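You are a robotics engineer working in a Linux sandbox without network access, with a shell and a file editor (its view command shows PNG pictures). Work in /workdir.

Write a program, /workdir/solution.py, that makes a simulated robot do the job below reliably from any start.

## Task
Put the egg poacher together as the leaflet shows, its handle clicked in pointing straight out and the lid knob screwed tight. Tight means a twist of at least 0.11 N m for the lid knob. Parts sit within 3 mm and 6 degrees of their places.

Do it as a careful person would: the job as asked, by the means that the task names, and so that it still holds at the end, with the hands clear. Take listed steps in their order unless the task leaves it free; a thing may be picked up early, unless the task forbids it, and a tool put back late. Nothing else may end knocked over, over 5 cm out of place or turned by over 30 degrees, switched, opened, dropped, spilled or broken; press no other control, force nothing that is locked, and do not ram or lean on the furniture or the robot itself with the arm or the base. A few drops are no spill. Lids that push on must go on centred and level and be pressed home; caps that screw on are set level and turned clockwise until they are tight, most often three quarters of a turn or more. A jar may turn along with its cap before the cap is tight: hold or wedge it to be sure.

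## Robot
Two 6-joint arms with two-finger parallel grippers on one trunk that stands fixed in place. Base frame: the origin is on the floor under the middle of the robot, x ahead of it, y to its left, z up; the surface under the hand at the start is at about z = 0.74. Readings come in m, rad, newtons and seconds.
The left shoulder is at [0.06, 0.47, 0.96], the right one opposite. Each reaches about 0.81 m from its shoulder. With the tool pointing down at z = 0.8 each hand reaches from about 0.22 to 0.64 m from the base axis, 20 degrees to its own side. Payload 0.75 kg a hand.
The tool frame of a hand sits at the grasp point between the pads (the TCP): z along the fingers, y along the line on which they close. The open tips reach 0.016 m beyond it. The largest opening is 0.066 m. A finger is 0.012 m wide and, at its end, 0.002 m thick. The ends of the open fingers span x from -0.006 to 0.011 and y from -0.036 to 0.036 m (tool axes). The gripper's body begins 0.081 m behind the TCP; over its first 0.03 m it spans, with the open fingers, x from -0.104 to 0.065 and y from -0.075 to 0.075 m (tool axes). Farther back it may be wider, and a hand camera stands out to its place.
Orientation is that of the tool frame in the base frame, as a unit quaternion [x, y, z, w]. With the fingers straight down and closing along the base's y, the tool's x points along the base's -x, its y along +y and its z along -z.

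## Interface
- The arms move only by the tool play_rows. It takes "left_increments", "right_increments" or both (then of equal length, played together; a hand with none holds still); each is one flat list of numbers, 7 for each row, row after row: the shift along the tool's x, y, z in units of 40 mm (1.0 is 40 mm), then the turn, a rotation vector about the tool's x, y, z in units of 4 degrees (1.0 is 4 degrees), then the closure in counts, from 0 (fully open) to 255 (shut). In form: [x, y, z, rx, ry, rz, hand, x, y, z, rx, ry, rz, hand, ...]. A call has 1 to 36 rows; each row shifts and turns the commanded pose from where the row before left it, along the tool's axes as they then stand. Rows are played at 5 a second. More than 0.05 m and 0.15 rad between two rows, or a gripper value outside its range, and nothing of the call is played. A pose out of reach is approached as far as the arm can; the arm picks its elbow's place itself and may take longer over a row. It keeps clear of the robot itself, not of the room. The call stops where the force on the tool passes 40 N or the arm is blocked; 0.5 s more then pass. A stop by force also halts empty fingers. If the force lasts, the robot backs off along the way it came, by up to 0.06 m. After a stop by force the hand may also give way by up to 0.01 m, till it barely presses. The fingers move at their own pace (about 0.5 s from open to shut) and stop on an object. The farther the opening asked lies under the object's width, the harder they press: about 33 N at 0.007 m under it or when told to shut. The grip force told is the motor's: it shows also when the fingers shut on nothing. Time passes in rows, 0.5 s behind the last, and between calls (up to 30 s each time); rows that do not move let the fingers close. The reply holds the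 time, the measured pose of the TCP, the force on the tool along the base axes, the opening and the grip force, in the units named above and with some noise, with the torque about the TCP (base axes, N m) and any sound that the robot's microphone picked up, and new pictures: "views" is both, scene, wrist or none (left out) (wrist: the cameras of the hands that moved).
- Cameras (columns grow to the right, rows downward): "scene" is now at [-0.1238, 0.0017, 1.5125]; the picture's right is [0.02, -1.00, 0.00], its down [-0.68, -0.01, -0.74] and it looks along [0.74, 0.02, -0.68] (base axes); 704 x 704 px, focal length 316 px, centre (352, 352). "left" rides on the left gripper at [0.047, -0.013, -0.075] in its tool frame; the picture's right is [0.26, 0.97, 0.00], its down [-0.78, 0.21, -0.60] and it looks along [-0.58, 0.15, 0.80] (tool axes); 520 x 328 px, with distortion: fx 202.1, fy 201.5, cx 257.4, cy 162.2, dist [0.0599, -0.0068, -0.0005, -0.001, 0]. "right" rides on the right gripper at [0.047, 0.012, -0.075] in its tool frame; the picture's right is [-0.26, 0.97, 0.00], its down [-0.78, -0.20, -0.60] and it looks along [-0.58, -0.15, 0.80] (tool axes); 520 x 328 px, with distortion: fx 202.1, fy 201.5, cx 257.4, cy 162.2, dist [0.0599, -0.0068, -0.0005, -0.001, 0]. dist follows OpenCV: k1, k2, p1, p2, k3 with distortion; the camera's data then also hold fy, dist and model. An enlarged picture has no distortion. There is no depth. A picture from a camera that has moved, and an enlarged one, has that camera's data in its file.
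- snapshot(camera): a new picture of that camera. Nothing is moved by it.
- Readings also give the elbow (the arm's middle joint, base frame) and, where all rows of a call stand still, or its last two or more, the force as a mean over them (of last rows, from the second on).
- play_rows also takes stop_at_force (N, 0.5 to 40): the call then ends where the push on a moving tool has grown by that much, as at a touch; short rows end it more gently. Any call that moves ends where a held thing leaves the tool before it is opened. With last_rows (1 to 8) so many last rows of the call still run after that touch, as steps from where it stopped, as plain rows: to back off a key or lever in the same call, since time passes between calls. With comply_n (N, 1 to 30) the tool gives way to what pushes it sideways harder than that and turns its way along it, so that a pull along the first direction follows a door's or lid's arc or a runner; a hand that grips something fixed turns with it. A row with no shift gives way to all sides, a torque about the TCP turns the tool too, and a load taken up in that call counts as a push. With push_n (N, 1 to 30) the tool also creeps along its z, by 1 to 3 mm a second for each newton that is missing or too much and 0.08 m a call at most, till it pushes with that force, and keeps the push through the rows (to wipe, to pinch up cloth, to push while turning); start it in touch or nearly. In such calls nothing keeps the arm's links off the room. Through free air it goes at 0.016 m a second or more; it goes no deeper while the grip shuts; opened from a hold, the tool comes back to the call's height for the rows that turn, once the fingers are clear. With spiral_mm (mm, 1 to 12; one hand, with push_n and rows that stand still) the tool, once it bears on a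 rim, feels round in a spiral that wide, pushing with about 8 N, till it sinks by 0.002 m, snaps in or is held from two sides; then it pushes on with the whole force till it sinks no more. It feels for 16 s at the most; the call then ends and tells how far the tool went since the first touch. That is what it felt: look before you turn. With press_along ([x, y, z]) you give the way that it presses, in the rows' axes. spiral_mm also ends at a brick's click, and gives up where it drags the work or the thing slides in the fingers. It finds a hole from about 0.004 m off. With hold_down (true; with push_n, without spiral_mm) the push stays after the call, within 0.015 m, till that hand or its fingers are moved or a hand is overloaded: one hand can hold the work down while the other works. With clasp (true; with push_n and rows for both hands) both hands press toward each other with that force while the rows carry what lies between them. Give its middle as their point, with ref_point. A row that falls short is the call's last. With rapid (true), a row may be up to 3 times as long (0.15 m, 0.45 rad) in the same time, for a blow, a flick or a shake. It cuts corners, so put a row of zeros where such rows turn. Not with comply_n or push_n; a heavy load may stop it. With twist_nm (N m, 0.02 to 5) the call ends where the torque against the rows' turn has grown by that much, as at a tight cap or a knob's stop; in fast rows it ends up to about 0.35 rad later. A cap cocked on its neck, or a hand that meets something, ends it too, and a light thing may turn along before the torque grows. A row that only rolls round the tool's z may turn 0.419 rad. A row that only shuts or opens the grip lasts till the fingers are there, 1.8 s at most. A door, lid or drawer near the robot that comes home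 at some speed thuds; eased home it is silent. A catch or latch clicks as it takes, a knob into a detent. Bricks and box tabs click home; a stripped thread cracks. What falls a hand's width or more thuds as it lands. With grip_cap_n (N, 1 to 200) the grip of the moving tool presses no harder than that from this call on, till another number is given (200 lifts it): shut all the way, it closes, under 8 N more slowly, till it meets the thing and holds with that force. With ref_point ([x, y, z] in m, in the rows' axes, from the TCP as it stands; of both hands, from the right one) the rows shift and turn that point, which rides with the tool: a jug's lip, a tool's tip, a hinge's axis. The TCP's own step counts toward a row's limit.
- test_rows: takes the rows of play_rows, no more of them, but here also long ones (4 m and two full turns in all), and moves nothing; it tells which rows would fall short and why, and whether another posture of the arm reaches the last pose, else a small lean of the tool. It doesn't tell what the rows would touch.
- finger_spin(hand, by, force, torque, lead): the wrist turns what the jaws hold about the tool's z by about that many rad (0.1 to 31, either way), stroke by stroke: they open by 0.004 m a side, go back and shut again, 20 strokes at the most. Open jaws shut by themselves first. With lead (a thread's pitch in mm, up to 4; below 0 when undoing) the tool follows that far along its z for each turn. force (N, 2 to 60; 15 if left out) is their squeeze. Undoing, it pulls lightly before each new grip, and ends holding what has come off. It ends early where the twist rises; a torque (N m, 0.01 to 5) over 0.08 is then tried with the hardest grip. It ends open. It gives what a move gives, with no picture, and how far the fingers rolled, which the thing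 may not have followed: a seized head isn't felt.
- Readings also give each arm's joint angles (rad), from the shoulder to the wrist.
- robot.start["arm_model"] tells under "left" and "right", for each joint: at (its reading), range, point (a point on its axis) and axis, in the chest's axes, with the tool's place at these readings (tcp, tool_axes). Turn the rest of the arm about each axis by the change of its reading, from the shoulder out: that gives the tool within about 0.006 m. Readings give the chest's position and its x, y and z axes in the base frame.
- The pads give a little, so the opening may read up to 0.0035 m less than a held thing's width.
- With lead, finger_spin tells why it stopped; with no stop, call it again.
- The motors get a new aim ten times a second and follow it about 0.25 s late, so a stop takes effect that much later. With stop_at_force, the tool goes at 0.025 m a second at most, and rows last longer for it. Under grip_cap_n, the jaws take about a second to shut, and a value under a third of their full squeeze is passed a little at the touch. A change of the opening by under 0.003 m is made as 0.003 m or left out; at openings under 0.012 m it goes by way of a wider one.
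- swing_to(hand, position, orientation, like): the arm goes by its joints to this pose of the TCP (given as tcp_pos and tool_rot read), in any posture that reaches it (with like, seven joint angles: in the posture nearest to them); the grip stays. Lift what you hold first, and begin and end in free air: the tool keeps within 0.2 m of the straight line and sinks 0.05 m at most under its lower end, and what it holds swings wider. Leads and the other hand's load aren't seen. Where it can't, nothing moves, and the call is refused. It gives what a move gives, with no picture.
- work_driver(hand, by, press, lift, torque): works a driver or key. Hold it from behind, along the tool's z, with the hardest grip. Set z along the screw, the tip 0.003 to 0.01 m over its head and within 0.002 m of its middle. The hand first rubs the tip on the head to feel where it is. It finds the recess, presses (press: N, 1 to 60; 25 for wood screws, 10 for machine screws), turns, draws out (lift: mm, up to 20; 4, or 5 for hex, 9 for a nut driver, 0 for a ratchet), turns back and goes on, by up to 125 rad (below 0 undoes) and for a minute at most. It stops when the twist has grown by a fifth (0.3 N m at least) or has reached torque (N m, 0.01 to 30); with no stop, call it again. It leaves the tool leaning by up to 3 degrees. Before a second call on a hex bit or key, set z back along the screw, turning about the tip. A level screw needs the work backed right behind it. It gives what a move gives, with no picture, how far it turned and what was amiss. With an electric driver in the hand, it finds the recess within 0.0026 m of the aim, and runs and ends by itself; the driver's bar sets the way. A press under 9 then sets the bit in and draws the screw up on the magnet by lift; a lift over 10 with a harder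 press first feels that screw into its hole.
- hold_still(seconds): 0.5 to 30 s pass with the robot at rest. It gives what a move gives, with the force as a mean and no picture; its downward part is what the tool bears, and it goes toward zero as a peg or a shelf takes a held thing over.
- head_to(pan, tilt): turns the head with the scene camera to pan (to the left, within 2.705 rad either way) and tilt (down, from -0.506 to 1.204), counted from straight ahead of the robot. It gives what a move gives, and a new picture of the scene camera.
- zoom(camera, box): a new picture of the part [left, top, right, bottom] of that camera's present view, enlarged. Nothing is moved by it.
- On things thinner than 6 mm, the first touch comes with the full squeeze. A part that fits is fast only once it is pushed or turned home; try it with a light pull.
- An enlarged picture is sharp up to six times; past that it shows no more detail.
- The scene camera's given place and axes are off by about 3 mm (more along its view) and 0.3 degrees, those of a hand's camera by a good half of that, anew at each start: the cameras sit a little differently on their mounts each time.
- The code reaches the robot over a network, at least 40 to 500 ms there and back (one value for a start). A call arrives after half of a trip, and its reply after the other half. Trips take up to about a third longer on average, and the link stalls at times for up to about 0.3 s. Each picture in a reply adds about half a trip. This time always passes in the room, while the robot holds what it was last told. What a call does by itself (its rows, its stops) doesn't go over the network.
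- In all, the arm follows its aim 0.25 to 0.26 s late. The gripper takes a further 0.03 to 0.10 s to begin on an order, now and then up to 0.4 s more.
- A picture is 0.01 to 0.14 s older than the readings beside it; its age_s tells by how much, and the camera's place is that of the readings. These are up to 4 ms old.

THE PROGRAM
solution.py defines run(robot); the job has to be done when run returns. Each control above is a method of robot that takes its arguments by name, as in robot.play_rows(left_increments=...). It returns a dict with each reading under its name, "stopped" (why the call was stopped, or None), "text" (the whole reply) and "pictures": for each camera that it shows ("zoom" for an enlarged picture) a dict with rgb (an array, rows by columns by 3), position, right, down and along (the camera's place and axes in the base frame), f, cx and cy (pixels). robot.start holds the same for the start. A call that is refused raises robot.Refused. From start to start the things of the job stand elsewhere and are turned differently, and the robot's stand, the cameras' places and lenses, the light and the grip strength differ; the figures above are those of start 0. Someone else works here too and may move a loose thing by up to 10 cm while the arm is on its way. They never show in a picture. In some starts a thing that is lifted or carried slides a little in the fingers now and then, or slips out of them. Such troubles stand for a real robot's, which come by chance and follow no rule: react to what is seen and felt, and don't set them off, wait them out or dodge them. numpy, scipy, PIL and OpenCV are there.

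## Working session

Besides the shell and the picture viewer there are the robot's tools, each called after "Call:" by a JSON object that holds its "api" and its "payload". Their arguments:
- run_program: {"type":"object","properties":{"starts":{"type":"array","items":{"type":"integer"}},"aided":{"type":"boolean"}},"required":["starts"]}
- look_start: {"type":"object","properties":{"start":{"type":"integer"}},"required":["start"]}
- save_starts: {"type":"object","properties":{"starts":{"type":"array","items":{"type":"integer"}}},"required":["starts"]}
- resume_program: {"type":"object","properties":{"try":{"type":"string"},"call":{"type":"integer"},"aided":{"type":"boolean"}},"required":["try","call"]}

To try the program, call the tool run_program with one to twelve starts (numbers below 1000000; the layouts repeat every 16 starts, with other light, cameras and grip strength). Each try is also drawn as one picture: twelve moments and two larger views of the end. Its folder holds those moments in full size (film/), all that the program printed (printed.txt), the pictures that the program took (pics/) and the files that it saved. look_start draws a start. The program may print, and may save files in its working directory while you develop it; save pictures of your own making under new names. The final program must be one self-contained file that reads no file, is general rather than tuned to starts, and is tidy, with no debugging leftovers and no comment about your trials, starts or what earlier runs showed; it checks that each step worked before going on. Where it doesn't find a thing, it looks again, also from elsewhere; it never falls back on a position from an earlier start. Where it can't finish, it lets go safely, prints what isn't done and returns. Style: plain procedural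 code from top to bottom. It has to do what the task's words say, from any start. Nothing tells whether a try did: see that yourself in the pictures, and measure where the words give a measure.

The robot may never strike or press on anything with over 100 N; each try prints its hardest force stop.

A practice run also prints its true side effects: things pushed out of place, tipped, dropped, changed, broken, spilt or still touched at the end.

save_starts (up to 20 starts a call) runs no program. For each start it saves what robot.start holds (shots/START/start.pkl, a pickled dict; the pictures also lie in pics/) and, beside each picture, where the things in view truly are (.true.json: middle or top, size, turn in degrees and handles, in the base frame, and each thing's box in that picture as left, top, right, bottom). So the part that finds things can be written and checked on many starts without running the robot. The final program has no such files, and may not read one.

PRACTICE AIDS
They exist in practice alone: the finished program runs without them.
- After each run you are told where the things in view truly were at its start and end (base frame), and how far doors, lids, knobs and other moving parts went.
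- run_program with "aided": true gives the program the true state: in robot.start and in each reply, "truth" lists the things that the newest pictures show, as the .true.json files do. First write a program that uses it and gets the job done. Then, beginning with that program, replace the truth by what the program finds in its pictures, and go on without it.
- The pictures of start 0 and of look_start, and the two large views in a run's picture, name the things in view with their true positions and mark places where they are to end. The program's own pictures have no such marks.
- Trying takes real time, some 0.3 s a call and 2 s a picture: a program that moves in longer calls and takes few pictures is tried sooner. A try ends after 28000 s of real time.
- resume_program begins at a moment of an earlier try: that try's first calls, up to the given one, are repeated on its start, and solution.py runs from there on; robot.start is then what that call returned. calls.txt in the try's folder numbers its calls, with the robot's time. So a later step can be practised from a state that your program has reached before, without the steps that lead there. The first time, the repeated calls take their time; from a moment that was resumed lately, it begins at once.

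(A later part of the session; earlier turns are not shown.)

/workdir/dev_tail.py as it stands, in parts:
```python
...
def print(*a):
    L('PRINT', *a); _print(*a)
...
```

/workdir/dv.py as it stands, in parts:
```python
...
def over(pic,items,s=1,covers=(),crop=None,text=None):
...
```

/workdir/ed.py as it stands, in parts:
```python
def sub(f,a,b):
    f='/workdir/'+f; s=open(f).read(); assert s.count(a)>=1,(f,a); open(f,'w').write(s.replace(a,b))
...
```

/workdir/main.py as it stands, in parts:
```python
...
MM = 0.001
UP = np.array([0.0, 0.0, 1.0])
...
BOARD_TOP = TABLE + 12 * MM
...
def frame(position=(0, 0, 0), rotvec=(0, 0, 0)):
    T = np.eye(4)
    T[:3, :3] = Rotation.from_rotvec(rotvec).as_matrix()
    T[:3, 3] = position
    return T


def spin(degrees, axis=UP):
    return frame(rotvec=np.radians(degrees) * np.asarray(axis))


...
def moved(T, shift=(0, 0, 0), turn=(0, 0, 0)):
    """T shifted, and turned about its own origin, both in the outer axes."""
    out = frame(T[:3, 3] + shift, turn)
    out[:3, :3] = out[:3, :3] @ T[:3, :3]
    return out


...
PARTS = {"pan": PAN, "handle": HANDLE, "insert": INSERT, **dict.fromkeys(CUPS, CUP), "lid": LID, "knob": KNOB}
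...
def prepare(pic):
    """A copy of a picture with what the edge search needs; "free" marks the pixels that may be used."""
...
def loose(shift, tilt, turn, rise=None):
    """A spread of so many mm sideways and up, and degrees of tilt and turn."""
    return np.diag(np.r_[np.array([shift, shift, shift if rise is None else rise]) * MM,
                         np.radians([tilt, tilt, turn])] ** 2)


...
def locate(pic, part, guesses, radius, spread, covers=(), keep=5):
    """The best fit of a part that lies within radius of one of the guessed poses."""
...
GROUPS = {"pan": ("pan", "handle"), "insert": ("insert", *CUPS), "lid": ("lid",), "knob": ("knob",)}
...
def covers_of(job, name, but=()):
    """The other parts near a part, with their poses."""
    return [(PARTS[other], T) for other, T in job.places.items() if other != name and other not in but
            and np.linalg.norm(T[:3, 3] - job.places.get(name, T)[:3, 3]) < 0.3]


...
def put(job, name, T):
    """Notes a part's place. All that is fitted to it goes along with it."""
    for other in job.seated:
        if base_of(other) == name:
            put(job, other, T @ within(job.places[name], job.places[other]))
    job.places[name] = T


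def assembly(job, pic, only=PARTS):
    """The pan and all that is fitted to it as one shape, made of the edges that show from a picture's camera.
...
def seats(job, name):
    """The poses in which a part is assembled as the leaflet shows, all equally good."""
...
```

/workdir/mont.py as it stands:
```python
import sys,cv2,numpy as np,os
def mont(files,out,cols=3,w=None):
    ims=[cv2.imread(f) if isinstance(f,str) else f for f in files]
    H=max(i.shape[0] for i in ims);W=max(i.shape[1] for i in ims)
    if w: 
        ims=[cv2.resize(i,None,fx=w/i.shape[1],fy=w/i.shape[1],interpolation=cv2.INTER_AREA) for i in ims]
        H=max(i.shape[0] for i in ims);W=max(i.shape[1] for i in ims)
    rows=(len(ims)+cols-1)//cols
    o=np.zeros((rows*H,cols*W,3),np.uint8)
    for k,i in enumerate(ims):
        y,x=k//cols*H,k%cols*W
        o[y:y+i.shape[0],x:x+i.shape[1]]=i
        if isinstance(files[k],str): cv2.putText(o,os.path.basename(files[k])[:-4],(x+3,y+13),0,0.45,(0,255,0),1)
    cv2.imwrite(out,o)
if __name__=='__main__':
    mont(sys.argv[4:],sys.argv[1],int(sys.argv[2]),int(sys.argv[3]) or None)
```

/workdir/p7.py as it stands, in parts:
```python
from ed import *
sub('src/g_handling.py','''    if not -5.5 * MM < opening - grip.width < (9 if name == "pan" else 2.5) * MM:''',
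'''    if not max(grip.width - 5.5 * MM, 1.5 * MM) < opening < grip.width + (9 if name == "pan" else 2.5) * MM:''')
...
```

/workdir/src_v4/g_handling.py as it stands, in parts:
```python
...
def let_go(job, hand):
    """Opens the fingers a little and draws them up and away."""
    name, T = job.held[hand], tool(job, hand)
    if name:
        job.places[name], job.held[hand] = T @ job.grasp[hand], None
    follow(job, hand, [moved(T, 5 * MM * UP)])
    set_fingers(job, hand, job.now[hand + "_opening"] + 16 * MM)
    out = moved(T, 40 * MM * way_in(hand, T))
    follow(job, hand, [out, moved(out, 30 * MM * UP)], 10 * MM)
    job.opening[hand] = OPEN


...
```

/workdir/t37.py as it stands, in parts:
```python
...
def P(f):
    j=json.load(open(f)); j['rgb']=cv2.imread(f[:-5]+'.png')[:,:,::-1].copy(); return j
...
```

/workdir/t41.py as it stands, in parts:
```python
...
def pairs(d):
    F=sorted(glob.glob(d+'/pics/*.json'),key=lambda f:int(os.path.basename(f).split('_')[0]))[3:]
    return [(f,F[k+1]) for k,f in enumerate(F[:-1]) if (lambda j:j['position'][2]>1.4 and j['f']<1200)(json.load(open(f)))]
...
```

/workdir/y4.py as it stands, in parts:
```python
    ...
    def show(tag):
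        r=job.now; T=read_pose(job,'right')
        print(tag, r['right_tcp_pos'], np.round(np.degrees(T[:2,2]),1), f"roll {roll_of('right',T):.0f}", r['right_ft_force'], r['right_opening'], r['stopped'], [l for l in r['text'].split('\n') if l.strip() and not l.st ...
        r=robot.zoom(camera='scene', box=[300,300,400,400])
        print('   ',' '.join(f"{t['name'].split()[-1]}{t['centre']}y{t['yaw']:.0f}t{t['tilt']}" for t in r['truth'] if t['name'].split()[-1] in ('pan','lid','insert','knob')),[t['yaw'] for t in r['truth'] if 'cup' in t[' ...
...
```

```bash
cd /workdir && sed -n 1,30p runs/052_start103/log.txt | cut -c1-600; echo ...; sed -n 286,346p runs/052_start103/log.txt | cut -c1-600; ls runs/052_start103/pics | tail -30
```

```text
#1 t1126 hold r n1 d[0. 0. 0.] g0 -> [ 216.5 -579.  1043.2] yaw 0.0 ax [2.6 1.6] F[-0.9  2.8 -2.4] M[-0.09 -0.09 -0.03] op 66.0 {'seconds': 0.5}  
#4 t1128 head r n1 d[0. 0. 0.] g0 -> [ 216.6 -579.1 1043.5] yaw -0.1 ax [2.5 1.6] F[-1.3  1.  -3.1] M[-0.12 -0.13  0.02] op 66.0 {'pan': -0.1, 'tilt': 0.86}  
> survey
  STATE 4 real 155s
  > track_pan 
    > single_out  pan
      single pan 0.33 [0. 0. 0. 0.]
    > single_out  pan
      single pan 0.71 [-0.5 -1.   0.  -0.1]
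    pan [492.8 -67.8 752. ] yaw -83.3 ax [0. 0.] 0.71 
  > single_out  insert
    single insert 0.61 [ 1.8  1.9  0.1 -0.6]
  > single_out  lid
    single lid 0.48 [0. 0. 0. 0.]
  > check_seat  knob
    d/001_sits_knob score 0.33 False [ 1.5 -8.5 -0.   0.7  0.1  0. ]
  > check_seat  lid
    d/002_sits_lid score 0.52 False [ 6.4 -0.1 -0.  -0.2 -0.9  0.1]
  > check_seat  cup 4
    d/003_sits_cup4 score 0.00 False [ 0.5  0.2  0.  -0.  -0.6 12.6]
  > check_seat  cup 3
    d/004_sits_cup3 score 0.00 True [  0.7  -0.4   0.    0.5  -0.6 -12.4]
  > check_seat  cup 2
    d/005_sits_cup2 score 0.00 True [ 0.3  0.2  0.   0.  -0.6 -2.4]
  > check_seat  cup 1
    d/006_sits_cup1 score 0.00 False [ 0.2 -0.6  0.  -0.2 -0.4  6.9]
  > examine  knob  
    d/007_exam_knob score 0.75 [422.3 125.4 763.8] yaw 27.9 ax [-43.6 -29.3] 0.75
TRUTH step measured 0.56 insert[0.491, -0.069, 0.808]y96.0t0 cup[0.523, -0.029, 0.795]y48.0t0 cup[0.459, -0.109, 0.795]y-154.0t0 cup[0.531, -0.102, 0.795]y-32.0t0 cup[0.451, -0.037, 0.795]y110.0t0 lid[0.495, -0.071, 0.84]y-148.0t6 knob[0.411, 0.114, 0.769]y-105.0t59 handle[0.509, -0.254, 0.791]y-84.0t0 pot[0.305, -0.755, 0.773]y-90.0t0 pot[0.305, -0.835, 0.773]y-90.0t0
> shift lid
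...
      #183 t1416 play r n9 d[ 4.3  5.  69.5] g184 -> [ 275.8 -218.7  846.3] yaw 90.1 ax [1.4 2.5] F[ 0.2 -0.9 -4.1] M[ 0.16 -0.08 -0.01] op 18.4   
> survey
  STATE 183 real 476s
  #184 t1421 play r n19 d[-277.5 -184.6  196.1] g0 -> [ 218.6 -576.2 1048.3] yaw -0.0 ax [ 1.7 -2.1] F[-2.8  2.3 -3.7] M[-0.16 -0.14  0.02] op 65.5   
  > track_pan 
    > single_out  pan
      single pan 0.64 [ 0.1 -0.7 -0.  -0.3]
    pan [492.1 -68.4 752. ] yaw -83.2 ax [0. 0.] 0.60 
  > single_out  insert
    single insert 0.77 [-1.2  0.   0.1  0.5]
  > check_seat  cup 2
    d/033_sits_cup2 score 0.90 True [ 1.2  0.2  0.1  0.1 -0.7 -1.9]
  > examine  cup 4  
    d/034_exam_cup4 score 0.91 [ 303.3 -214.6  743.5] yaw -179.8 ax [-0.1 -0.1] 0.91
TRUTH step measured 0.48 insert[0.488, -0.072, 0.808]y96.0t0 cup[0.521, -0.032, 0.795]y49.0t0 cup[0.303, -0.218, 0.762]y180.0t0 cup[0.322, -0.033, 0.762]y-35.0t0 cup[0.308, -0.128, 0.762]y138.0t0 lid[0.644, -0.405, 0.785]y-168.0t0 knob[0.411, 0.114, 0.769]y-105.0t59 handle[0.509, -0.254, 0.791]y-84.0t0 pot[0.305, -0.755, 0.773]y-90.0t0 pot[0.305, -0.835, 0.773]y-90.0t0
> draw_pan [ 468.1 -172.4  752. ] yaw -83.2 ax [0. 0.]
  > take_hold right pan 
    #189 t1430 play r n24 d[ 317.1  343.2 -186.6] g0 -> [ 457.9 -169.1  876.3] yaw -23.0 ax [1.  2.7] F[-6.6 -5.3 -0.8] M[ 0.17 -0.09 -0.02] op 65.5   
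    > sight right pan
      > single_out  pan
        single pan 0.75 [ 0.7  0.2 -0.  -0.3]
      d/035_see_pan score 0.55 [491.3 -74.7 749.7] yaw -84.3 ax [0. 0.] moved [-0.9 -6.3 -2.3] [ 0.   0.  -1.1] lean [-1.8  1.4]
    #191 t1434 play r n4 d[ -1.9   3.3 -23.7] g0 -> [ 457.9 -163.7  856.7] yaw -23.9 ax [0.3 2. ] F[2.  1.  2.8] M[-0.14  0.17  0.01] op 65.5   
    > sight right pan
      > single_out  pan
        single pan 0.74 [ 0.4  0.1  0.  -0.2]
      d/036_see_pan score 0.68 [490.9 -74.4 749.7] yaw -84.3 ax [0. 0.] moved [-0.3  0.3  0. ] [ 0.  0. -0.] lean [-1.8  1.6]
    #193 t1436 play r n4 d[0. 0. 0.] g182 -> [ 457.6 -164.1  855.2] yaw -23.9 ax [0.3 2. ] F[3.  1.6 2.4] M[-0.1   0.14  0.09] op 18.6   
    > lower right [ 453.4 -167.2  812.7] yaw 0.0 ax [ 0. -0.] 
      #194 t1438 play r n3 d[ -1.3  -0.9 -12. ] g182 -> [ 456.4 -164.7  843. ] yaw -23.5 ax [0.6 2.3] F[3.6 1.6 2. ] M[-0.11  0.13  0.01] op 18.6   
      #195 t1439 play r n3 d[-0.9 -0.8 -9.1] g182 -> [ 456.2 -164.6  836. ] yaw -23.5 ax [0.4 2.1] F[1.6 1.4 1.7] M[-0.1   0.18  0.  ] op 18.6   
      #196 t1440 play r n2 d[-1.2 -1.3 -7. ] g182 -> [ 455.2 -165.9  829. ] yaw -23.5 ax [0.4 2.1] F[1.5 1.4 2.1] M[-0.1   0.15 -0.02] op 18.6   
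      #197 t1441 play r n2 d[-0.7 -0.4 -4.9] g182 -> [ 454.5 -166.1  824.5] yaw -23.5 ax [0.4 2.1] F[1.5 1.5 2.4] M[-0.12  0.1  -0.02] op 18.6   
      #198 t1442 play r n2 d[-0.3 -0.4 -3.5] g182 -> [ 453.9 -166.4  821.4] yaw -23.5 ax [0.4 2.1] F[2.  1.2 3. ] M[-0.12  0.16  0.01] op 18.6   
      #199 t1443 play r n2 d[-0.  -0.3 -2.6] g182 -> [ 454.1 -166.6  817.7] yaw -23.5 ax [0.6 2.1] F[0.3 0.9 2.9] M[-0.11  0.17 -0.04] op 18.6   
      #200 t1444 play r n2 d[-0.4 -0.3 -2.5] g182 -> [ 453.2 -167.1  815.5] yaw -23.5 ax [0.7 2.1] F[-0.1  1.2  1.3] M[-0.1   0.06  0.  ] op 18.6   
      #201 t1446 play r n2 d[ 0.1 -0.1 -2.5] g182 -> [ 452.7 -167.5  812.9] yaw -23.5 ax [0.8 2.3] F[-0.7 -0.2  5.5] M[-0.02  0.11 -0.01] op 18.6   
      short [-0.7 -0.3  0.2]
    #202 t1447 play r n4 d[0. 0. 0.] g255 -> [ 452.8 -166.9  812.5] yaw -23.4 ax [0.8 2.1] F[-2.3 -1.   6. ] M[ 0.07 -0.09  0.02] op 4.1   
  #203 t1449 play r n5 d[ -5.3 -24.6  -0.2] g255 -> [ 445.7 -180.7  812.6] yaw -22.4 ax [0.4 1.6] F[ 9.7 10.1  5.3] M[-0.17  0.23  0.05] op 4.4   
  #204 t1451 play r n6 d[ -4.  -35.3   0.1] g255 -> [ 438.2 -212.9  812.7] yaw -22.3 ax [1.2 2. ] F[7.4 9.8 3.7] M[0.03 0.15 0.11] op 4.4   
  #205 t1452 play r n5 d[ -2.7 -27.5  -0.3] g255 -> [ 435.1 -237.4  812.7] yaw -23.0 ax [1.  1.7] F[6.9 9.8 5.6] M[-0.06  0.25  0.14] op 4.4   
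  #206 t1454 play r n5 d[ -5.4 -27.5  -0.2] g255 -> [ 430.7 -267.5  812.8] yaw -23.7 ax [1.3 1.6] F[7.1 9.3 4.7] M[0.01 0.27 0.09] op 4.4   
  > let_go right
    #207 t1455 play r n2 d[0. 0. 5.] g255 -> [ 430.4 -269.2  812.9] yaw -23.7 ax [1.4 1.8] F[ 5.7  7.9 -0.4] M[ 0.19 -0.24  0.09] op 4.4   
    #208 t1457 play r n4 d[0. 0. 0.] g176 -> [ 432.  -277.9  813. ] yaw -25.1 ax [1.7 2.4] F[4.7 3.6 0.2] M[ 0.16 -0.1  -0.05] op 20.7   
    #209 t1460 play r n10 d[ 4.3 13.6 69.3] g176 -> [ 432.8 -273.   873.9] yaw -24.5 ax [2.6 2.8] F[-0.3 -0.2 -4.4] M[ 0.07 -0.2   0.01] op 20.2   
> survey
  STATE 209 real 583s
  #210 t1464 play r n16 d[-135.4 -357.8  151.4] g0 -> [ 217.5 -580.1 1045.5] yaw -0.0 ax [ 1.4 -1.5] F[ 0.2 -0.7 -4.3] M[-0.16 -0.14  0.04] op 66.0   
  > track_pan 
    > single_out  pan
      single pan 0.20 [0. 0. 0. 0.]
    > single_out  pan
      single pan 0.42 [0. 0. 0. 0.]
    pan [ 466.9 -172.2  752. ] yaw -81.8 ax [ 0. -0.] 0.42 
PRINT the pan is not to be seen
> clear_hands
> survey
  STATE 213 real 590s
  > track_pan 
985_zoom.json
985_zoom.png
986_zoom.json
986_zoom.png
987_zoom.json
987_zoom.png
988_zoom.json
988_zoom.png
989_zoom.json
989_zoom.png
990_zoom.json
990_zoom.png
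991_zoom.json
991_zoom.png
992_zoom.json
992_zoom.png
993_zoom.json
993_zoom.png
994_zoom.json
994_zoom.png
995_zoom.json
995_zoom.png
996_zoom.json
996_zoom.png
997_zoom.json
997_zoom.png
998_zoom.json
998_zoom.png
999_zoom.json
999_zoom.png
```

View /workdir/runs/052_start103/film.png

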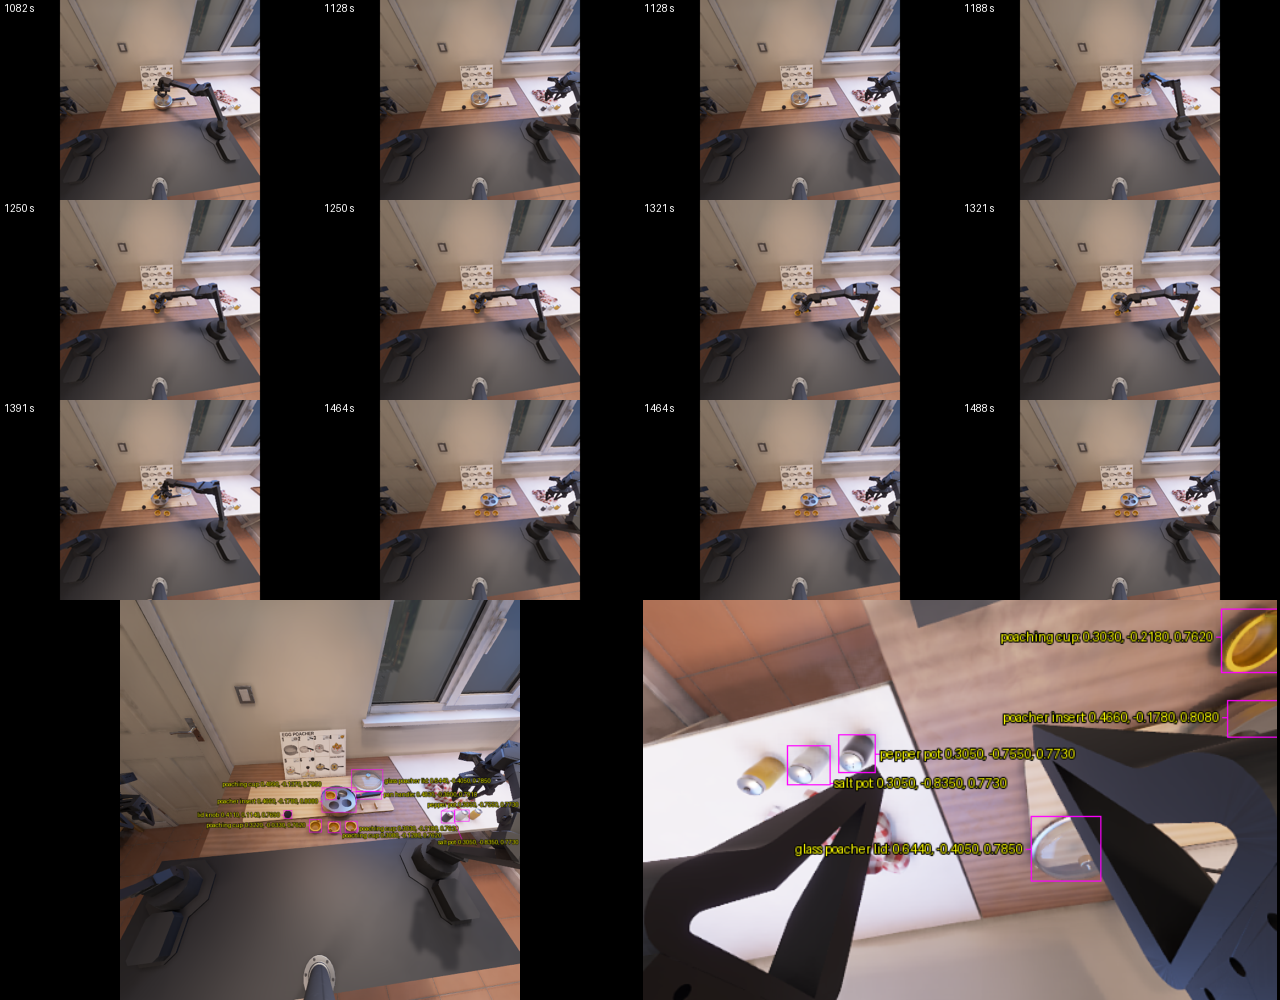

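```bash
cd /workdir && cat dv.py; ls -t runs/052_start103/pics | head -8; ls runs/052_start103/pics | sort -n | tail -6; cat runs/052_start103/pics/$(ls runs/052_start103/pics | sort -n | grep json | tail -1); sed -n 1,40p t45.py
```

```text
from scipy.spatial import cKDTree
from main import *
import pickle,time
from mont import mont
np.set_printoptions(precision=3,suppress=True,linewidth=200)
def load(f): return pickle.load(open(f,'rb'))
def getpic(f): return prepare(load(f)['pic'])
def show(T): return f"p {np.round(T[:3,3]*1000,1)} yaw {yaw_of(T):.1f} tilt {tilt_of(T):.1f} axis {np.round(np.degrees(T[:2,2]),1)}"
def over(pic,items,s=1,covers=(),crop=None,text=None):
    im=np.ascontiguousarray(pic['rgb'][:,:,::-1])
    im=cv2.resize(im,None,fx=s,fy=s,interpolation=cv2.INTER_CUBIC) if s!=1 else im.copy()
    allp=[]
    for k,(part,T) in enumerate(items):
        P,u,n=outline(pic,part,T,covers)
        ok=usable(pic,u); allp.append(u)
        for v,o in zip(u,ok):
            if abs(v).max()<2000: cv2.circle(im,tuple(int(round(((x+.5)*s-.5)*16)) for x in v),12,[(0,255,0),(255,255,0),(255,0,255)][k%3] if o else (0,0,255),-1,cv2.LINE_AA,4)
    if crop and sum(map(len,allp)):
        u=np.vstack(allp)*s; lo=np.maximum(u.min(0)-crop,0).astype(int); hi=(u.max(0)+crop).astype(int)
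        if lo[0]<im.shape[1]-5 and lo[1]<im.shape[0]-5 and hi.min()>5: im=im[lo[1]:hi[1],lo[0]:hi[0]].copy()
    if text: cv2.putText(im,text,(3,13),0,0.45,(0,0,0),3); cv2.putText(im,text,(3,13),0,0.45,(0,255,0),1)
    return im
def shapefit(make,x0,free,pics,poses,iters=(6,4,3,2,2,1.5,1.5),sps=None,covers=None,sig=3,groups=None):
    x=dict(x0); poses=list(poses); pri=list(poses); nf=len(free)
    for reach in iters:
        part=make(x); N=nf+6*len(pics); rows=[]
        alts=[make({**x,k:x[k]+1e-3}) for k in free]
        for al in alts: al.solid=al.solid*0; al.boxes=al.boxes[:0]
        for i,(pic,T) in enumerate(zip(pics,poses)):
            P,u,n=outline(pic,part,T,covers[i] if covers else ()); ok=usable(pic,u); P,u,n=P[ok],u[ok],n[ok]
            off,cl=edge_offsets(pic,u,n,reach); J=np.zeros((len(P),N)); eye=carry(np.linalg.inv(T),pic['position'])
            for j,al in enumerate(alts):
                Q,_=edges_seen(al,eye); d,k=cKDTree(Q).query(P)
                J[:,j]=((project(pic,carry(T,Q[k]))-u)*n).sum(1)/1e-3*(d<2e-5)
            for j,d in enumerate(1e-5*np.eye(6)): J[:,nf+6*i+j]=((project(pic,carry(moved(T,d[:3],d[3:]),P))-u)*n).sum(1)/1e-5
            rows.append((J,off,cl))
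        J,off,cl=(np.concatenate(v) for v in zip(*rows))
        H=np.diag(np.r_[np.ones(nf)/sig**2,np.tile(1/np.r_[[.01]*3,np.radians([3,3,10])]**2,len(pics))])
        for i,sp in enumerate(sps or []):
            if sp is not None: H[nf+6*i:nf+6*i+6,nf+6*i:nf+6*i+6]=np.linalg.inv(sp)
        if groups is not None:
            G=np.array(groups); H[nf:,nf:]=np.linalg.inv(np.kron(G[:,None]==G,loose(15,3,10))+np.kron(np.eye(len(G)),loose(.3,.15,.15)))
        g=np.r_[[x0[k]-x[k] for k in free],np.concatenate([gap(a,b) for a,b in zip(poses,pri)])]
        st=np.zeros(N)
        for _ in range(5):
            w=cl**2/(1+((off-J@st)/(.3*reach))**2)**2
            A=J.T@(J*w[:,None])+H; st=np.linalg.solve(A,J.T@(w*off)+H@g)
        for j,k in enumerate(free): x[k]+=st[j]
        poses=[moved(T,st[nf+6*i:nf+6*i+3],st[nf+6*i+3:nf+6*i+6]) for i,T in enumerate(poses)]
    sd=np.sqrt(np.diag(np.linalg.inv(A)))
    print({k:f'{x[k]:.2f}±{sd[j]:.2f}' for j,k in enumerate(free)})
    return x,poses
def toolpose(r,h):
    return frame(r[h+'_tcp_pos'],Rotation.from_quat(r[h+'_tool_rot']).as_rotvec())
def mask_fingers(pic,tool,opening):
    for side in (1,-1):
        c=(np.array(FINGER_HULL)*MM+[0,opening/2,0])*[1,side,1]
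        blot(pic,pic['free'],carry(tool,np.vstack([np.linspace(a,b,8) for a in c for b in c])))
1000_zoom.json
1000_zoom.png
1001_zoom.json
1001_zoom.png
1002_zoom.json
1002_zoom.png
1003_zoom.json
1003_zoom.png
1012_zoom.json
1012_zoom.png
1013_zoom.json
1013_zoom.png
1014_zoom.json
1014_zoom.png
{"position": [-0.1298, -0.0079, 1.5031], "right": [-0.1009, -0.9949, 0.0], "down": [-0.7543, 0.0765, -0.652], "along": [0.6487, -0.0658, -0.7582], "f": 1917.5, "cx": 62.8, "cy": 364.8, "age_s": 0.024}from t41 import *
def one(a):
    run,line=a; v=line.split(); s=v[0]; a=np.array(v[1:],float).reshape(-1,3); ins,cups,lid,h=a[0],a[1:5],a[5],a[6]
    c=(ins[:2]+lid[:2])/2; d=np.degrees(np.arctan2(*(h[:2]-c)[::-1])); skew=wrap(h[2]-d)*184/117; py=h[2]-skew
    PP=pairs(f'runs/{run}_start{s}'); res=[]
    for k in (-2,-1):
        job = SimpleNamespace(places={}, surveyed={}, seated=[], doubted=set(),tries=dict.fromkeys(PARTS,0))
        job.places['pan']=frame([*c*MM,BOARD_TOP])@spin(py)
        for n in ['handle','insert',*CUPS,'lid','knob']:
            job.places[n]=seats(job,n)[0]; job.seated.append(n)
        job.surveyed['pan']=(job.places['pan'],0)
        wide,pic=(prepare(P(f)) for f in PP[k]); main.close_up=lambda *a,**k:pic
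        for p in (wide,pic): blot(p,p['free'],BASE_PLATE)
        track_pan(job,wide); single_out(job,pic,'insert'); single_out(job,pic,'lid')
        fits=[]; _l=main.locate
        def l(*a,**k): fits.append(_l(*a,**k)); return fits[-1]
        main.locate=l; check_seat(job,pic,'knob'); main.locate=_l
        res.append(fits[-1].score)
    return s,*res
A+=[('049',l) for l in open('e049.txt')]
if __name__=='__main__':
    cv2.setNumThreads(1)
    with Pool(2) as p: R=p.map(one,A)
    print(' '.join(f'{s}:{a:.2f}/{b:.2f}' for s,a,b in R))
```

```bash
cd /workdir && cat t41.py | head -30; cat > t46.py <<'E'
from t41 import *
PP=pairs('runs/052_start103'); print(PP[-3:])
import glob
fs=sorted(glob.glob('runs/052_start103/pics/*_zoom.png'),key=lambda f:int(f.split('/')[-1].split('_')[0]))[-3:]
print(fs)
wide,p1,pic=(prepare(P(f)) for f in fs)
job = SimpleNamespace(places={}, surveyed={}, seated=[], doubted=set(),tries=dict.fromkeys(PARTS,0))
job.places['pan']=frame([.4668,-.1722,BOARD_TOP])@spin(-81.7)
for n in ['handle','insert']:
    job.places[n]=seats(job,n)[0]; job.seated.append(n)
part=assembly(job,pic,GROUPS['pan'])
ims=[over(pic,[(part,job.places['pan'])],1.3), over(pic,[],1.3)]
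for dz in (-6,-3,0,3,6):
  for r in (5,12):
    f=locate(pic,part,[moved(job.places['pan'],dz*MM*UP)@spin(a) for a in (-6,-3,0,3,6)],r*MM,loose(3,.1,2,.3),keep=12); print(dz,r,f.score,show(f.pose))
f=locate(pic,part,[job.places['pan']@spin(a) for a in (-6,-3,0,3,6)],10*MM,loose(3,3,2,3),keep=12); print('free',f.score,show(f.pose))
for nm in ('pan','handle'):
    f=locate(pic,PARTS[nm],[job.places[nm]@spin(a) for a in (-6,-3,0,3,6)],10*MM,loose(3,.1,2,.3),covers_of(job,nm),keep=12); print(nm,f.score,show(f.pose))
cv2.imwrite('m.png',np.hstack(ims))
E
python3 t46.py
```

```text
from t37 import *
def pairs(d):
    F=sorted(glob.glob(d+'/pics/*.json'),key=lambda f:int(os.path.basename(f).split('_')[0]))[3:]
    return [(f,F[k+1]) for k,f in enumerate(F[:-1]) if (lambda j:j['position'][2]>1.4 and j['f']<1200)(json.load(open(f)))]
def one(a,draw=False):
    run,line=a; v=line.split(); s=v[0]; a=np.array(v[1:],float).reshape(-1,3); ins,cups,lid,h=a[0],a[1:5],a[5],a[6]
    c=(ins[:2]+lid[:2])/2; d=np.degrees(np.arctan2(*(h[:2]-c)[::-1])); skew=wrap(h[2]-d)*184/117; py=h[2]-skew
    job = SimpleNamespace(places={}, surveyed={}, seated=[], doubted=set(),tries=dict.fromkeys(PARTS,0))
    job.places['pan']=frame([*c*MM,BOARD_TOP])@spin(py)
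    for n in ['handle','insert',*CUPS]:
        job.places[n]=seats(job,n)[0]; job.seated.append(n)
    PP=pairs(f'runs/{run}_start{s}'); res=[]; ims=[]
    for k in (-3,-2):
        if k==-2: job.places['lid']=seats(job,'lid')[0]; job.seated.append('lid')
        job.surveyed['pan']=(job.places['pan'],0)
        wide,pic=(prepare(P(f)) for f in PP[k]); main.close_up=lambda *a,**k:pic
        for p in (wide,pic): blot(p,p['free'],BASE_PLATE)
        try: track_pan(job,wide)
        except Mishap: res.append('nopan'); continue
        sc=single_out(job,pic,'insert'); before=dict(job.places); seated=list(job.seated)
        for n in CUPS: check_seat(job,pic,n)
        res.append(f"pan {wrap(yaw_of(job.places['pan'])-py):5.1f} ins {sc:.2f} {-turn_to_square(job):4.1f} loose {len(seated)-len(job.seated)}")
        job.places={**before,**{n:job.places[n] for n in job.seated}}; job.seated=seated
        if draw: ims.append(over(pic,[(assembly(job,pic,GROUPS['pan']),job.places['pan']),(assembly(job,pic,GROUPS['insert']),job.places['pan'])],1,text=s))
    if draw: mont(ims,'m.png',2,700)
    return f"{s} true {wrap(ins[2]-py,90):4.1f} | "+' | '.join(res)
A=[(r,l) for r in ('031','032','035','039') for l in open(f'e{r}.txt') if l.strip() and not l.startswith('71')]
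if __name__=='__main__':
    cv2.setNumThreads(1)
    if sys.argv[1:]: print(one([a for a in A if a[1].startswith(sys.argv[1])][0],True))
[('runs/052_start103/pics/1006_zoom.json', 'runs/052_start103/pics/1007_zoom.json'), ('runs/052_start103/pics/1009_zoom.json', 'runs/052_start103/pics/1010_zoom.json'), ('runs/052_start103/pics/1012_zoom.json', 'runs/052_start103/pics/1013_zoom.json')]
['runs/052_start103/pics/1012_zoom.png', 'runs/052_start103/pics/1013_zoom.png', 'runs/052_start103/pics/1014_zoom.png']Traceback (most recent call last):
  File "/workdir/t46.py", line 6, in <module>
    wide,p1,pic=(prepare(P(f)) for f in fs)
    ^^^^^^^^^^^
  File "/workdir/t46.py", line 6, in <genexpr>
    wide,p1,pic=(prepare(P(f)) for f in fs)
                         ~^^^
  File "/workdir/t37.py", line 5, in P
    j=json.load(open(f)); j['rgb']=cv2.imread(f[:-5]+'.png')[:,:,::-1].copy(); return j
    return loads(fp.read(),
                 ~~~~~~~^^
  File "<frozen codecs>", line 325, in decode
UnicodeDecodeError: 'utf-8' codec can't decode byte 0x89 in position 0: invalid start byte
```

```bash
cd /workdir && sed -i 's/\*_zoom.png/*_zoom.json/' t46.py && python3 t46.py
```

```text
[('runs/052_start103/pics/1006_zoom.json', 'runs/052_start103/pics/1007_zoom.json'), ('runs/052_start103/pics/1009_zoom.json', 'runs/052_start103/pics/1010_zoom.json'), ('runs/052_start103/pics/1012_zoom.json', 'runs/052_start103/pics/1013_zoom.json')]
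['runs/052_start103/pics/1012_zoom.json', 'runs/052_start103/pics/1013_zoom.json', 'runs/052_start103/pics/1014_zoom.json']
-6 5 0.45814167874464384 p [ 472.1 -175.4  746. ] yaw -83.6 tilt 0.0 axis [-0.  0.]
-6 12 0.5527067923569483 p [ 473.7 -177.5  746. ] yaw -84.0 tilt 0.0 axis [-0.  0.]
-3 5 0.5797644819519834 p [ 471.1 -176.3  749. ] yaw -84.0 tilt 0.0 axis [-0.  0.]
-3 12 0.5797644819519834 p [ 471.1 -176.3  749. ] yaw -84.0 tilt 0.0 axis [-0.  0.]
0 5 0.6043660022361403 p [ 468.2 -174.9  752.1] yaw -83.9 tilt 0.1 axis [-0.  0.]
0 12 0.6043660022361403 p [ 468.2 -174.9  752.1] yaw -83.9 tilt 0.1 axis [-0.  0.]
3 5 0.6804549399440529 p [ 466.  -173.7  755.1] yaw -84.1 tilt 0.1 axis [-0.1  0. ]
3 12 0.6804549399440529 p [ 466.  -173.7  755.1] yaw -84.1 tilt 0.1 axis [-0.1  0. ]
6 5 0.7376777123311165 p [ 463.7 -172.7  757.9] yaw -84.1 tilt 0.0 axis [ 0. -0.]
6 12 0.7376777123311165 p [ 463.7 -172.7  757.9] yaw -84.1 tilt 0.0 axis [ 0. -0.]
free 0.7189811084246389 p [ 466.  -173.5  755.5] yaw -84.1 tilt 0.3 axis [-0.3 -0.1]
pan 0.5934673343673909 p [ 467.8 -173.8  752. ] yaw -79.1 tilt 0.0 axis [ 0. -0.]
handle 0.7859332854219754 p [ 480.9 -291.7  774.6] yaw -84.1 tilt 0.0 axis [-0. -0.]
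```

View /workdir/m.png

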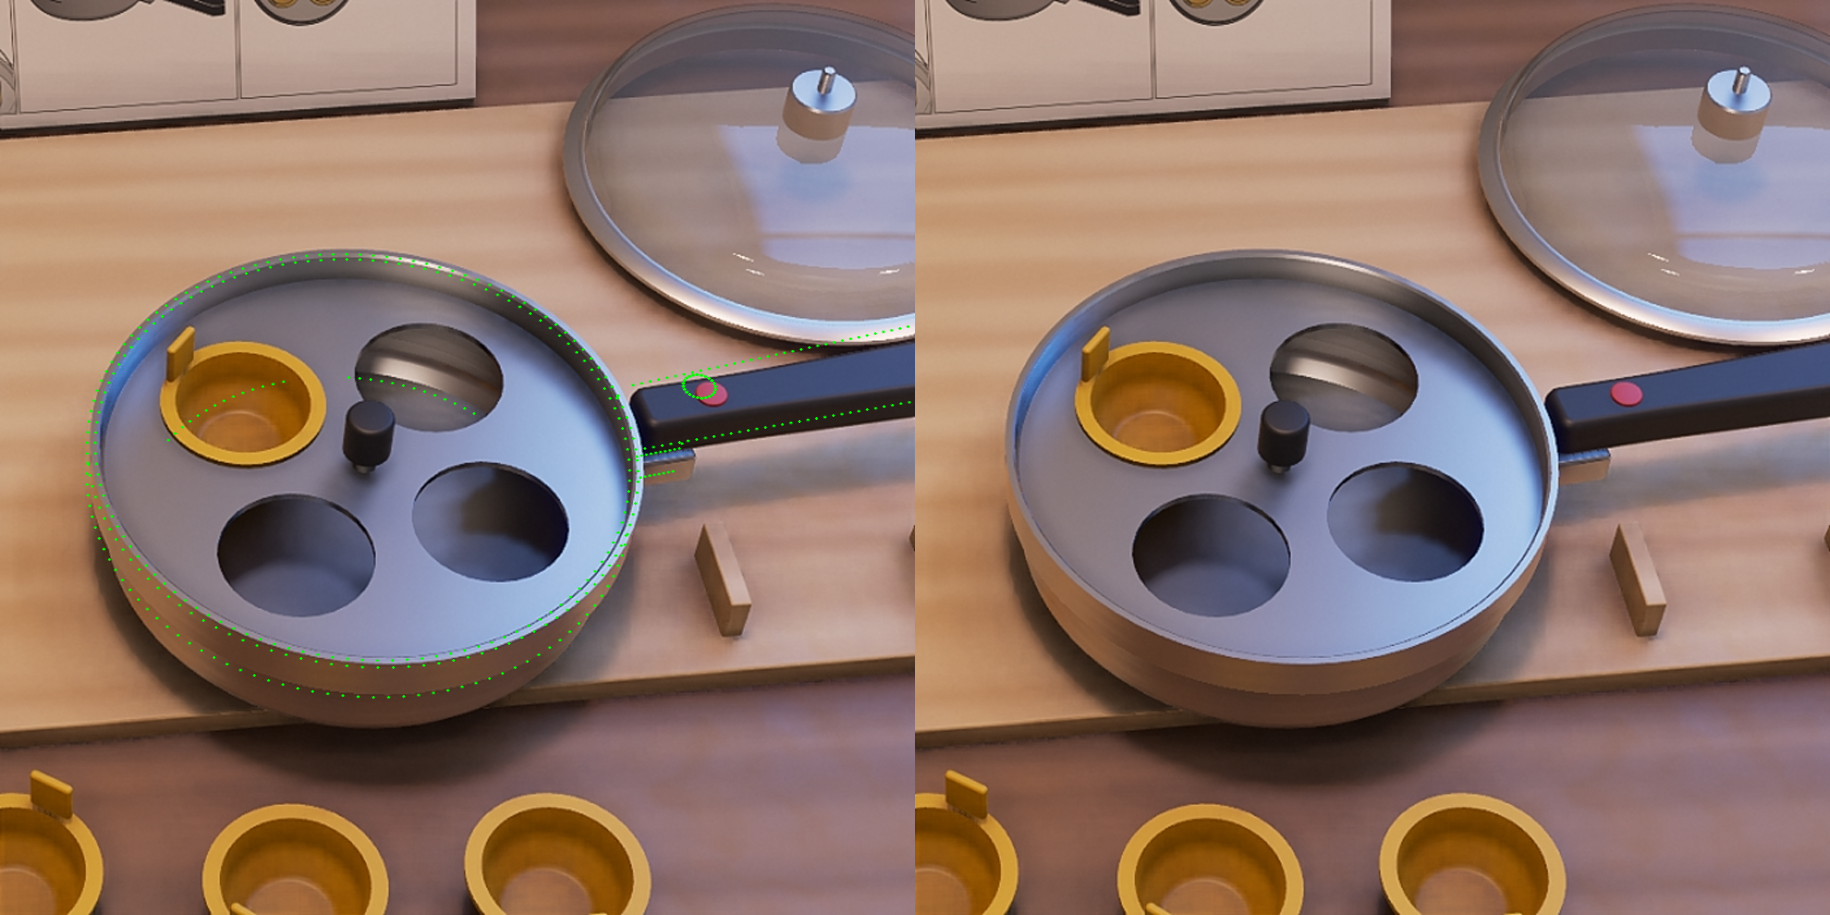

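```bash
cd /workdir && cat ed.py && cat > p14.py <<'E'
from ed import *
sub('src/g_handling.py','''        job.places[name], job.held[hand] = T @ job.grasp[hand], None
''','''        put(job, name, T @ job.grasp[hand])
        job.held[hand] = None
''')
E
python3 p14.py && grep -n "job.places\[[a-z\"]*\]\(, [a-z.\[\"]*\]\)* *=" src/*.py; python3 build.py && python3 build.py x16.py
```

```text
def sub(f,a,b):
    f='/workdir/'+f; s=open(f).read(); assert s.count(a)>=1,(f,a); open(f,'w').write(s.replace(a,b))
def between(f,a,b,new):
    f='/workdir/'+f; s=open(f).read(); i=s.index(a); j=s.index(b,i+1) if b else len(s); open(f,'w').write(s[:i]+new+s[j:])
src/d_survey.py:137:    job.places[name] = T
src/d_survey.py:204:        job.places[name] = levelled(place) if tilt_of(place) < 1 + 0.2 / PARTS[name].radius else place
src/d_survey.py:262:            job.places[name] = fit.pose
src/h_steps.py:139:    job.held["right"], job.places[name] = None, seat
src/h_steps.py:284:            job.places[name] = tool(job, hand) @ job.grasp[hand]
```

Call:
{"api": "resume_program", "payload": {"try": "049_start103", "call": 707, "aided": true}}

```text
start 103: the program ran to its end; ended at 1984 s after 508 calls; force stops 0; side effects: none; picture: runs/053_start103/film.png
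truly, at the start (base frame, m): poacher insert middle [0.586, 0.298, 0.766], turned 97.0 degrees; poaching cup middle [0.396, 0.339, 0.774], turned -175.0 degrees; poaching cup middle [0.432, 0.217, 0.774], turned -180.0 degrees; poaching cup middle [0.343, 0.161, 0.762], turned 88.0 degrees; poaching cup middle [0.418, -0.003, 0.774], turned 94.0 degrees; glass poacher lid middle [0.591, -0.427, 0.785], turned -107.0 degrees; lid knob middle [0.362, -0.153, 0.754], turned 22.0 degrees; pan handle middle [0.425, -0.338, 0.775], turned -90.0 degrees; beech pastry board middle [0.55, -0.07, 0.756], turned -90.0 degrees; poacher pan middle [0.59, -0.038, 0.781], turned -90.0 degrees
truly, at the end (base frame, m): poacher insert middle [0.469, -0.179, 0.808], turned 96.0 degrees; poaching cup middle [0.501, -0.138, 0.795], turned 48.0 degrees; poaching cup middle [0.428, -0.147, 0.795], turned 141.0 degrees; poaching cup middle [0.509, -0.212, 0.795], turned -38.0 degrees; poaching cup middle [0.435, -0.219, 0.795], turned -129.0 degrees; glass poacher lid middle [0.47, -0.179, 0.836], turned -160.0 degrees; lid knob middle [0.47, -0.179, 0.872], turned 180.0 degrees; pan handle middle [0.487, -0.363, 0.791], turned -84.0 degrees; pepper pot middle [0.305, -0.755, 0.773], turned -90.0 degrees; salt pot middle [0.305, -0.835, 0.773], turned -90.0 degrees
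['handle', 'insert', 'cup 2', 'cup 1', 'cup 4', 'cup 3', 'lid', 'knob'] set() True
```

```bash
cd /workdir && cp solution.py x16_built.py && cp final_v4.py solution.py && grep -n "PRINT\|^> \|astray\|TRUTH" runs/053_start103/log.txt | cut -c1-160 | tail -70
```

```text
3:> survey
29:TRUTH step measured 0.57 insert[0.491, -0.069, 0.808]y96.0t0 cup[0.523, -0.029, 0.795]y48.0t0 cup[0.459, -0.109, 0.795]y-154.0t0 cup[0.531, -0.102, 0.795]y-3
30:> shift lid
81:> survey
96:TRUTH step measured 0.47 insert[0.491, -0.069, 0.808]y96.0t0 cup[0.523, -0.029, 0.795]y48.0t0 cup[0.459, -0.109, 0.795]y-154.0t0 cup[0.531, -0.102, 0.795]y-3
97:> shift cup 1 
148:> survey
161:TRUTH step measured 0.43 insert[0.49, -0.07, 0.808]y96.0t0 cup[0.522, -0.03, 0.795]y48.0t0 cup[0.457, -0.109, 0.795]y-154.0t0 cup[0.328, -0.034, 0.762]y-29.
162:> shift cup 3 
211:> survey
224:TRUTH step measured 2.05 insert[0.491, -0.069, 0.808]y95.0t0 cup[0.525, -0.029, 0.795]y47.0t0 cup[0.457, -0.109, 0.795]y-155.0t0 cup[0.328, -0.034, 0.762]y-
225:> shift cup 4 
282:> survey
295:TRUTH step measured -0.27 insert[0.49, -0.072, 0.808]y97.0t0 cup[0.521, -0.031, 0.795]y50.0t0 cup[0.304, -0.209, 0.762]y164.0t0 cup[0.328, -0.034, 0.762]y-2
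296:> draw_pan [ 469.5 -176.6  752. ] yaw -83.1 ax [0. 0.]
328:> survey
341:TRUTH step measured -0.84 insert[0.469, -0.179, 0.808]y97.0t0 cup[0.501, -0.137, 0.795]y49.0t0 cup[0.304, -0.209, 0.762]y164.0t0 cup[0.328, -0.034, 0.762]y-
342:> put_on cup 1
410:  > is_astray [ 510.6 -212.9  771.4] yaw -38.3 ax [0. 0.]
411:    astray False
412:> let_go right
416:> survey
429:TRUTH step measured -0.29 insert[0.468, -0.18, 0.808]y96.0t0 cup[0.5, -0.138, 0.795]y49.0t0 cup[0.304, -0.209, 0.762]y164.0t0 cup[0.508, -0.212, 0.795]y-38.
430:> put_on cup 4
496:  > is_astray [ 429.5 -150.2  770.9] yaw 140.7 ax [0. 0.]
497:    astray False
498:> let_go right
502:> survey
517:TRUTH step measured -0.74 insert[0.467, -0.18, 0.808]y97.0t0 cup[0.499, -0.138, 0.795]y49.0t0 cup[0.426, -0.148, 0.795]y142.0t0 cup[0.508, -0.213, 0.795]y-3
518:> put_on cup 3
583:  > is_astray [ 434.4 -220.5  771.6] yaw -128.8 ax [0. 0.]
584:    astray False
585:> let_go right
589:> survey
606:TRUTH step measured -0.11 insert[0.466, -0.181, 0.808]y96.0t0 cup[0.498, -0.14, 0.795]y48.0t0 cup[0.425, -0.149, 0.795]y141.0t0 cup[0.506, -0.214, 0.795]y-3
607:> put_on lid
670:  > is_astray [ 468.5 -183.8  801.2] yaw 5.0 ax [0. 0.]
671:    astray False
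672:> let_go right
676:> survey
695:TRUTH step measured -0.43 insert[0.466, -0.181, 0.808]y96.0t0 cup[0.498, -0.14, 0.795]y48.0t0 cup[0.425, -0.149, 0.795]y141.0t0 cup[0.506, -0.214, 0.795]y-3
696:> put_on knob
756:  > is_astray [ 473.8 -183.7  856.2] yaw 51.2 ax [0. 0.]
761:    astray False
767:  > is_astray [ 473.8 -183.7  856.2] yaw 51.2 ax [0. 0.]
772:    astray False
776:  > is_astray [ 473.8 -183.7  856.2] yaw 51.2 ax [0. 0.]
781:    astray False
782:> tighten_knob
830:> survey
843:TRUTH step measured -0.39 insert[0.469, -0.179, 0.808]y96.0t0 cup[0.501, -0.138, 0.795]y48.0t0 cup[0.428, -0.147, 0.795]y141.0t0 cup[0.509, -0.212, 0.795]y-
844:PRINT ['handle', 'insert', 'cup 2', 'cup 1', 'cup 4', 'cup 3', 'lid', 'knob'] set() True
```

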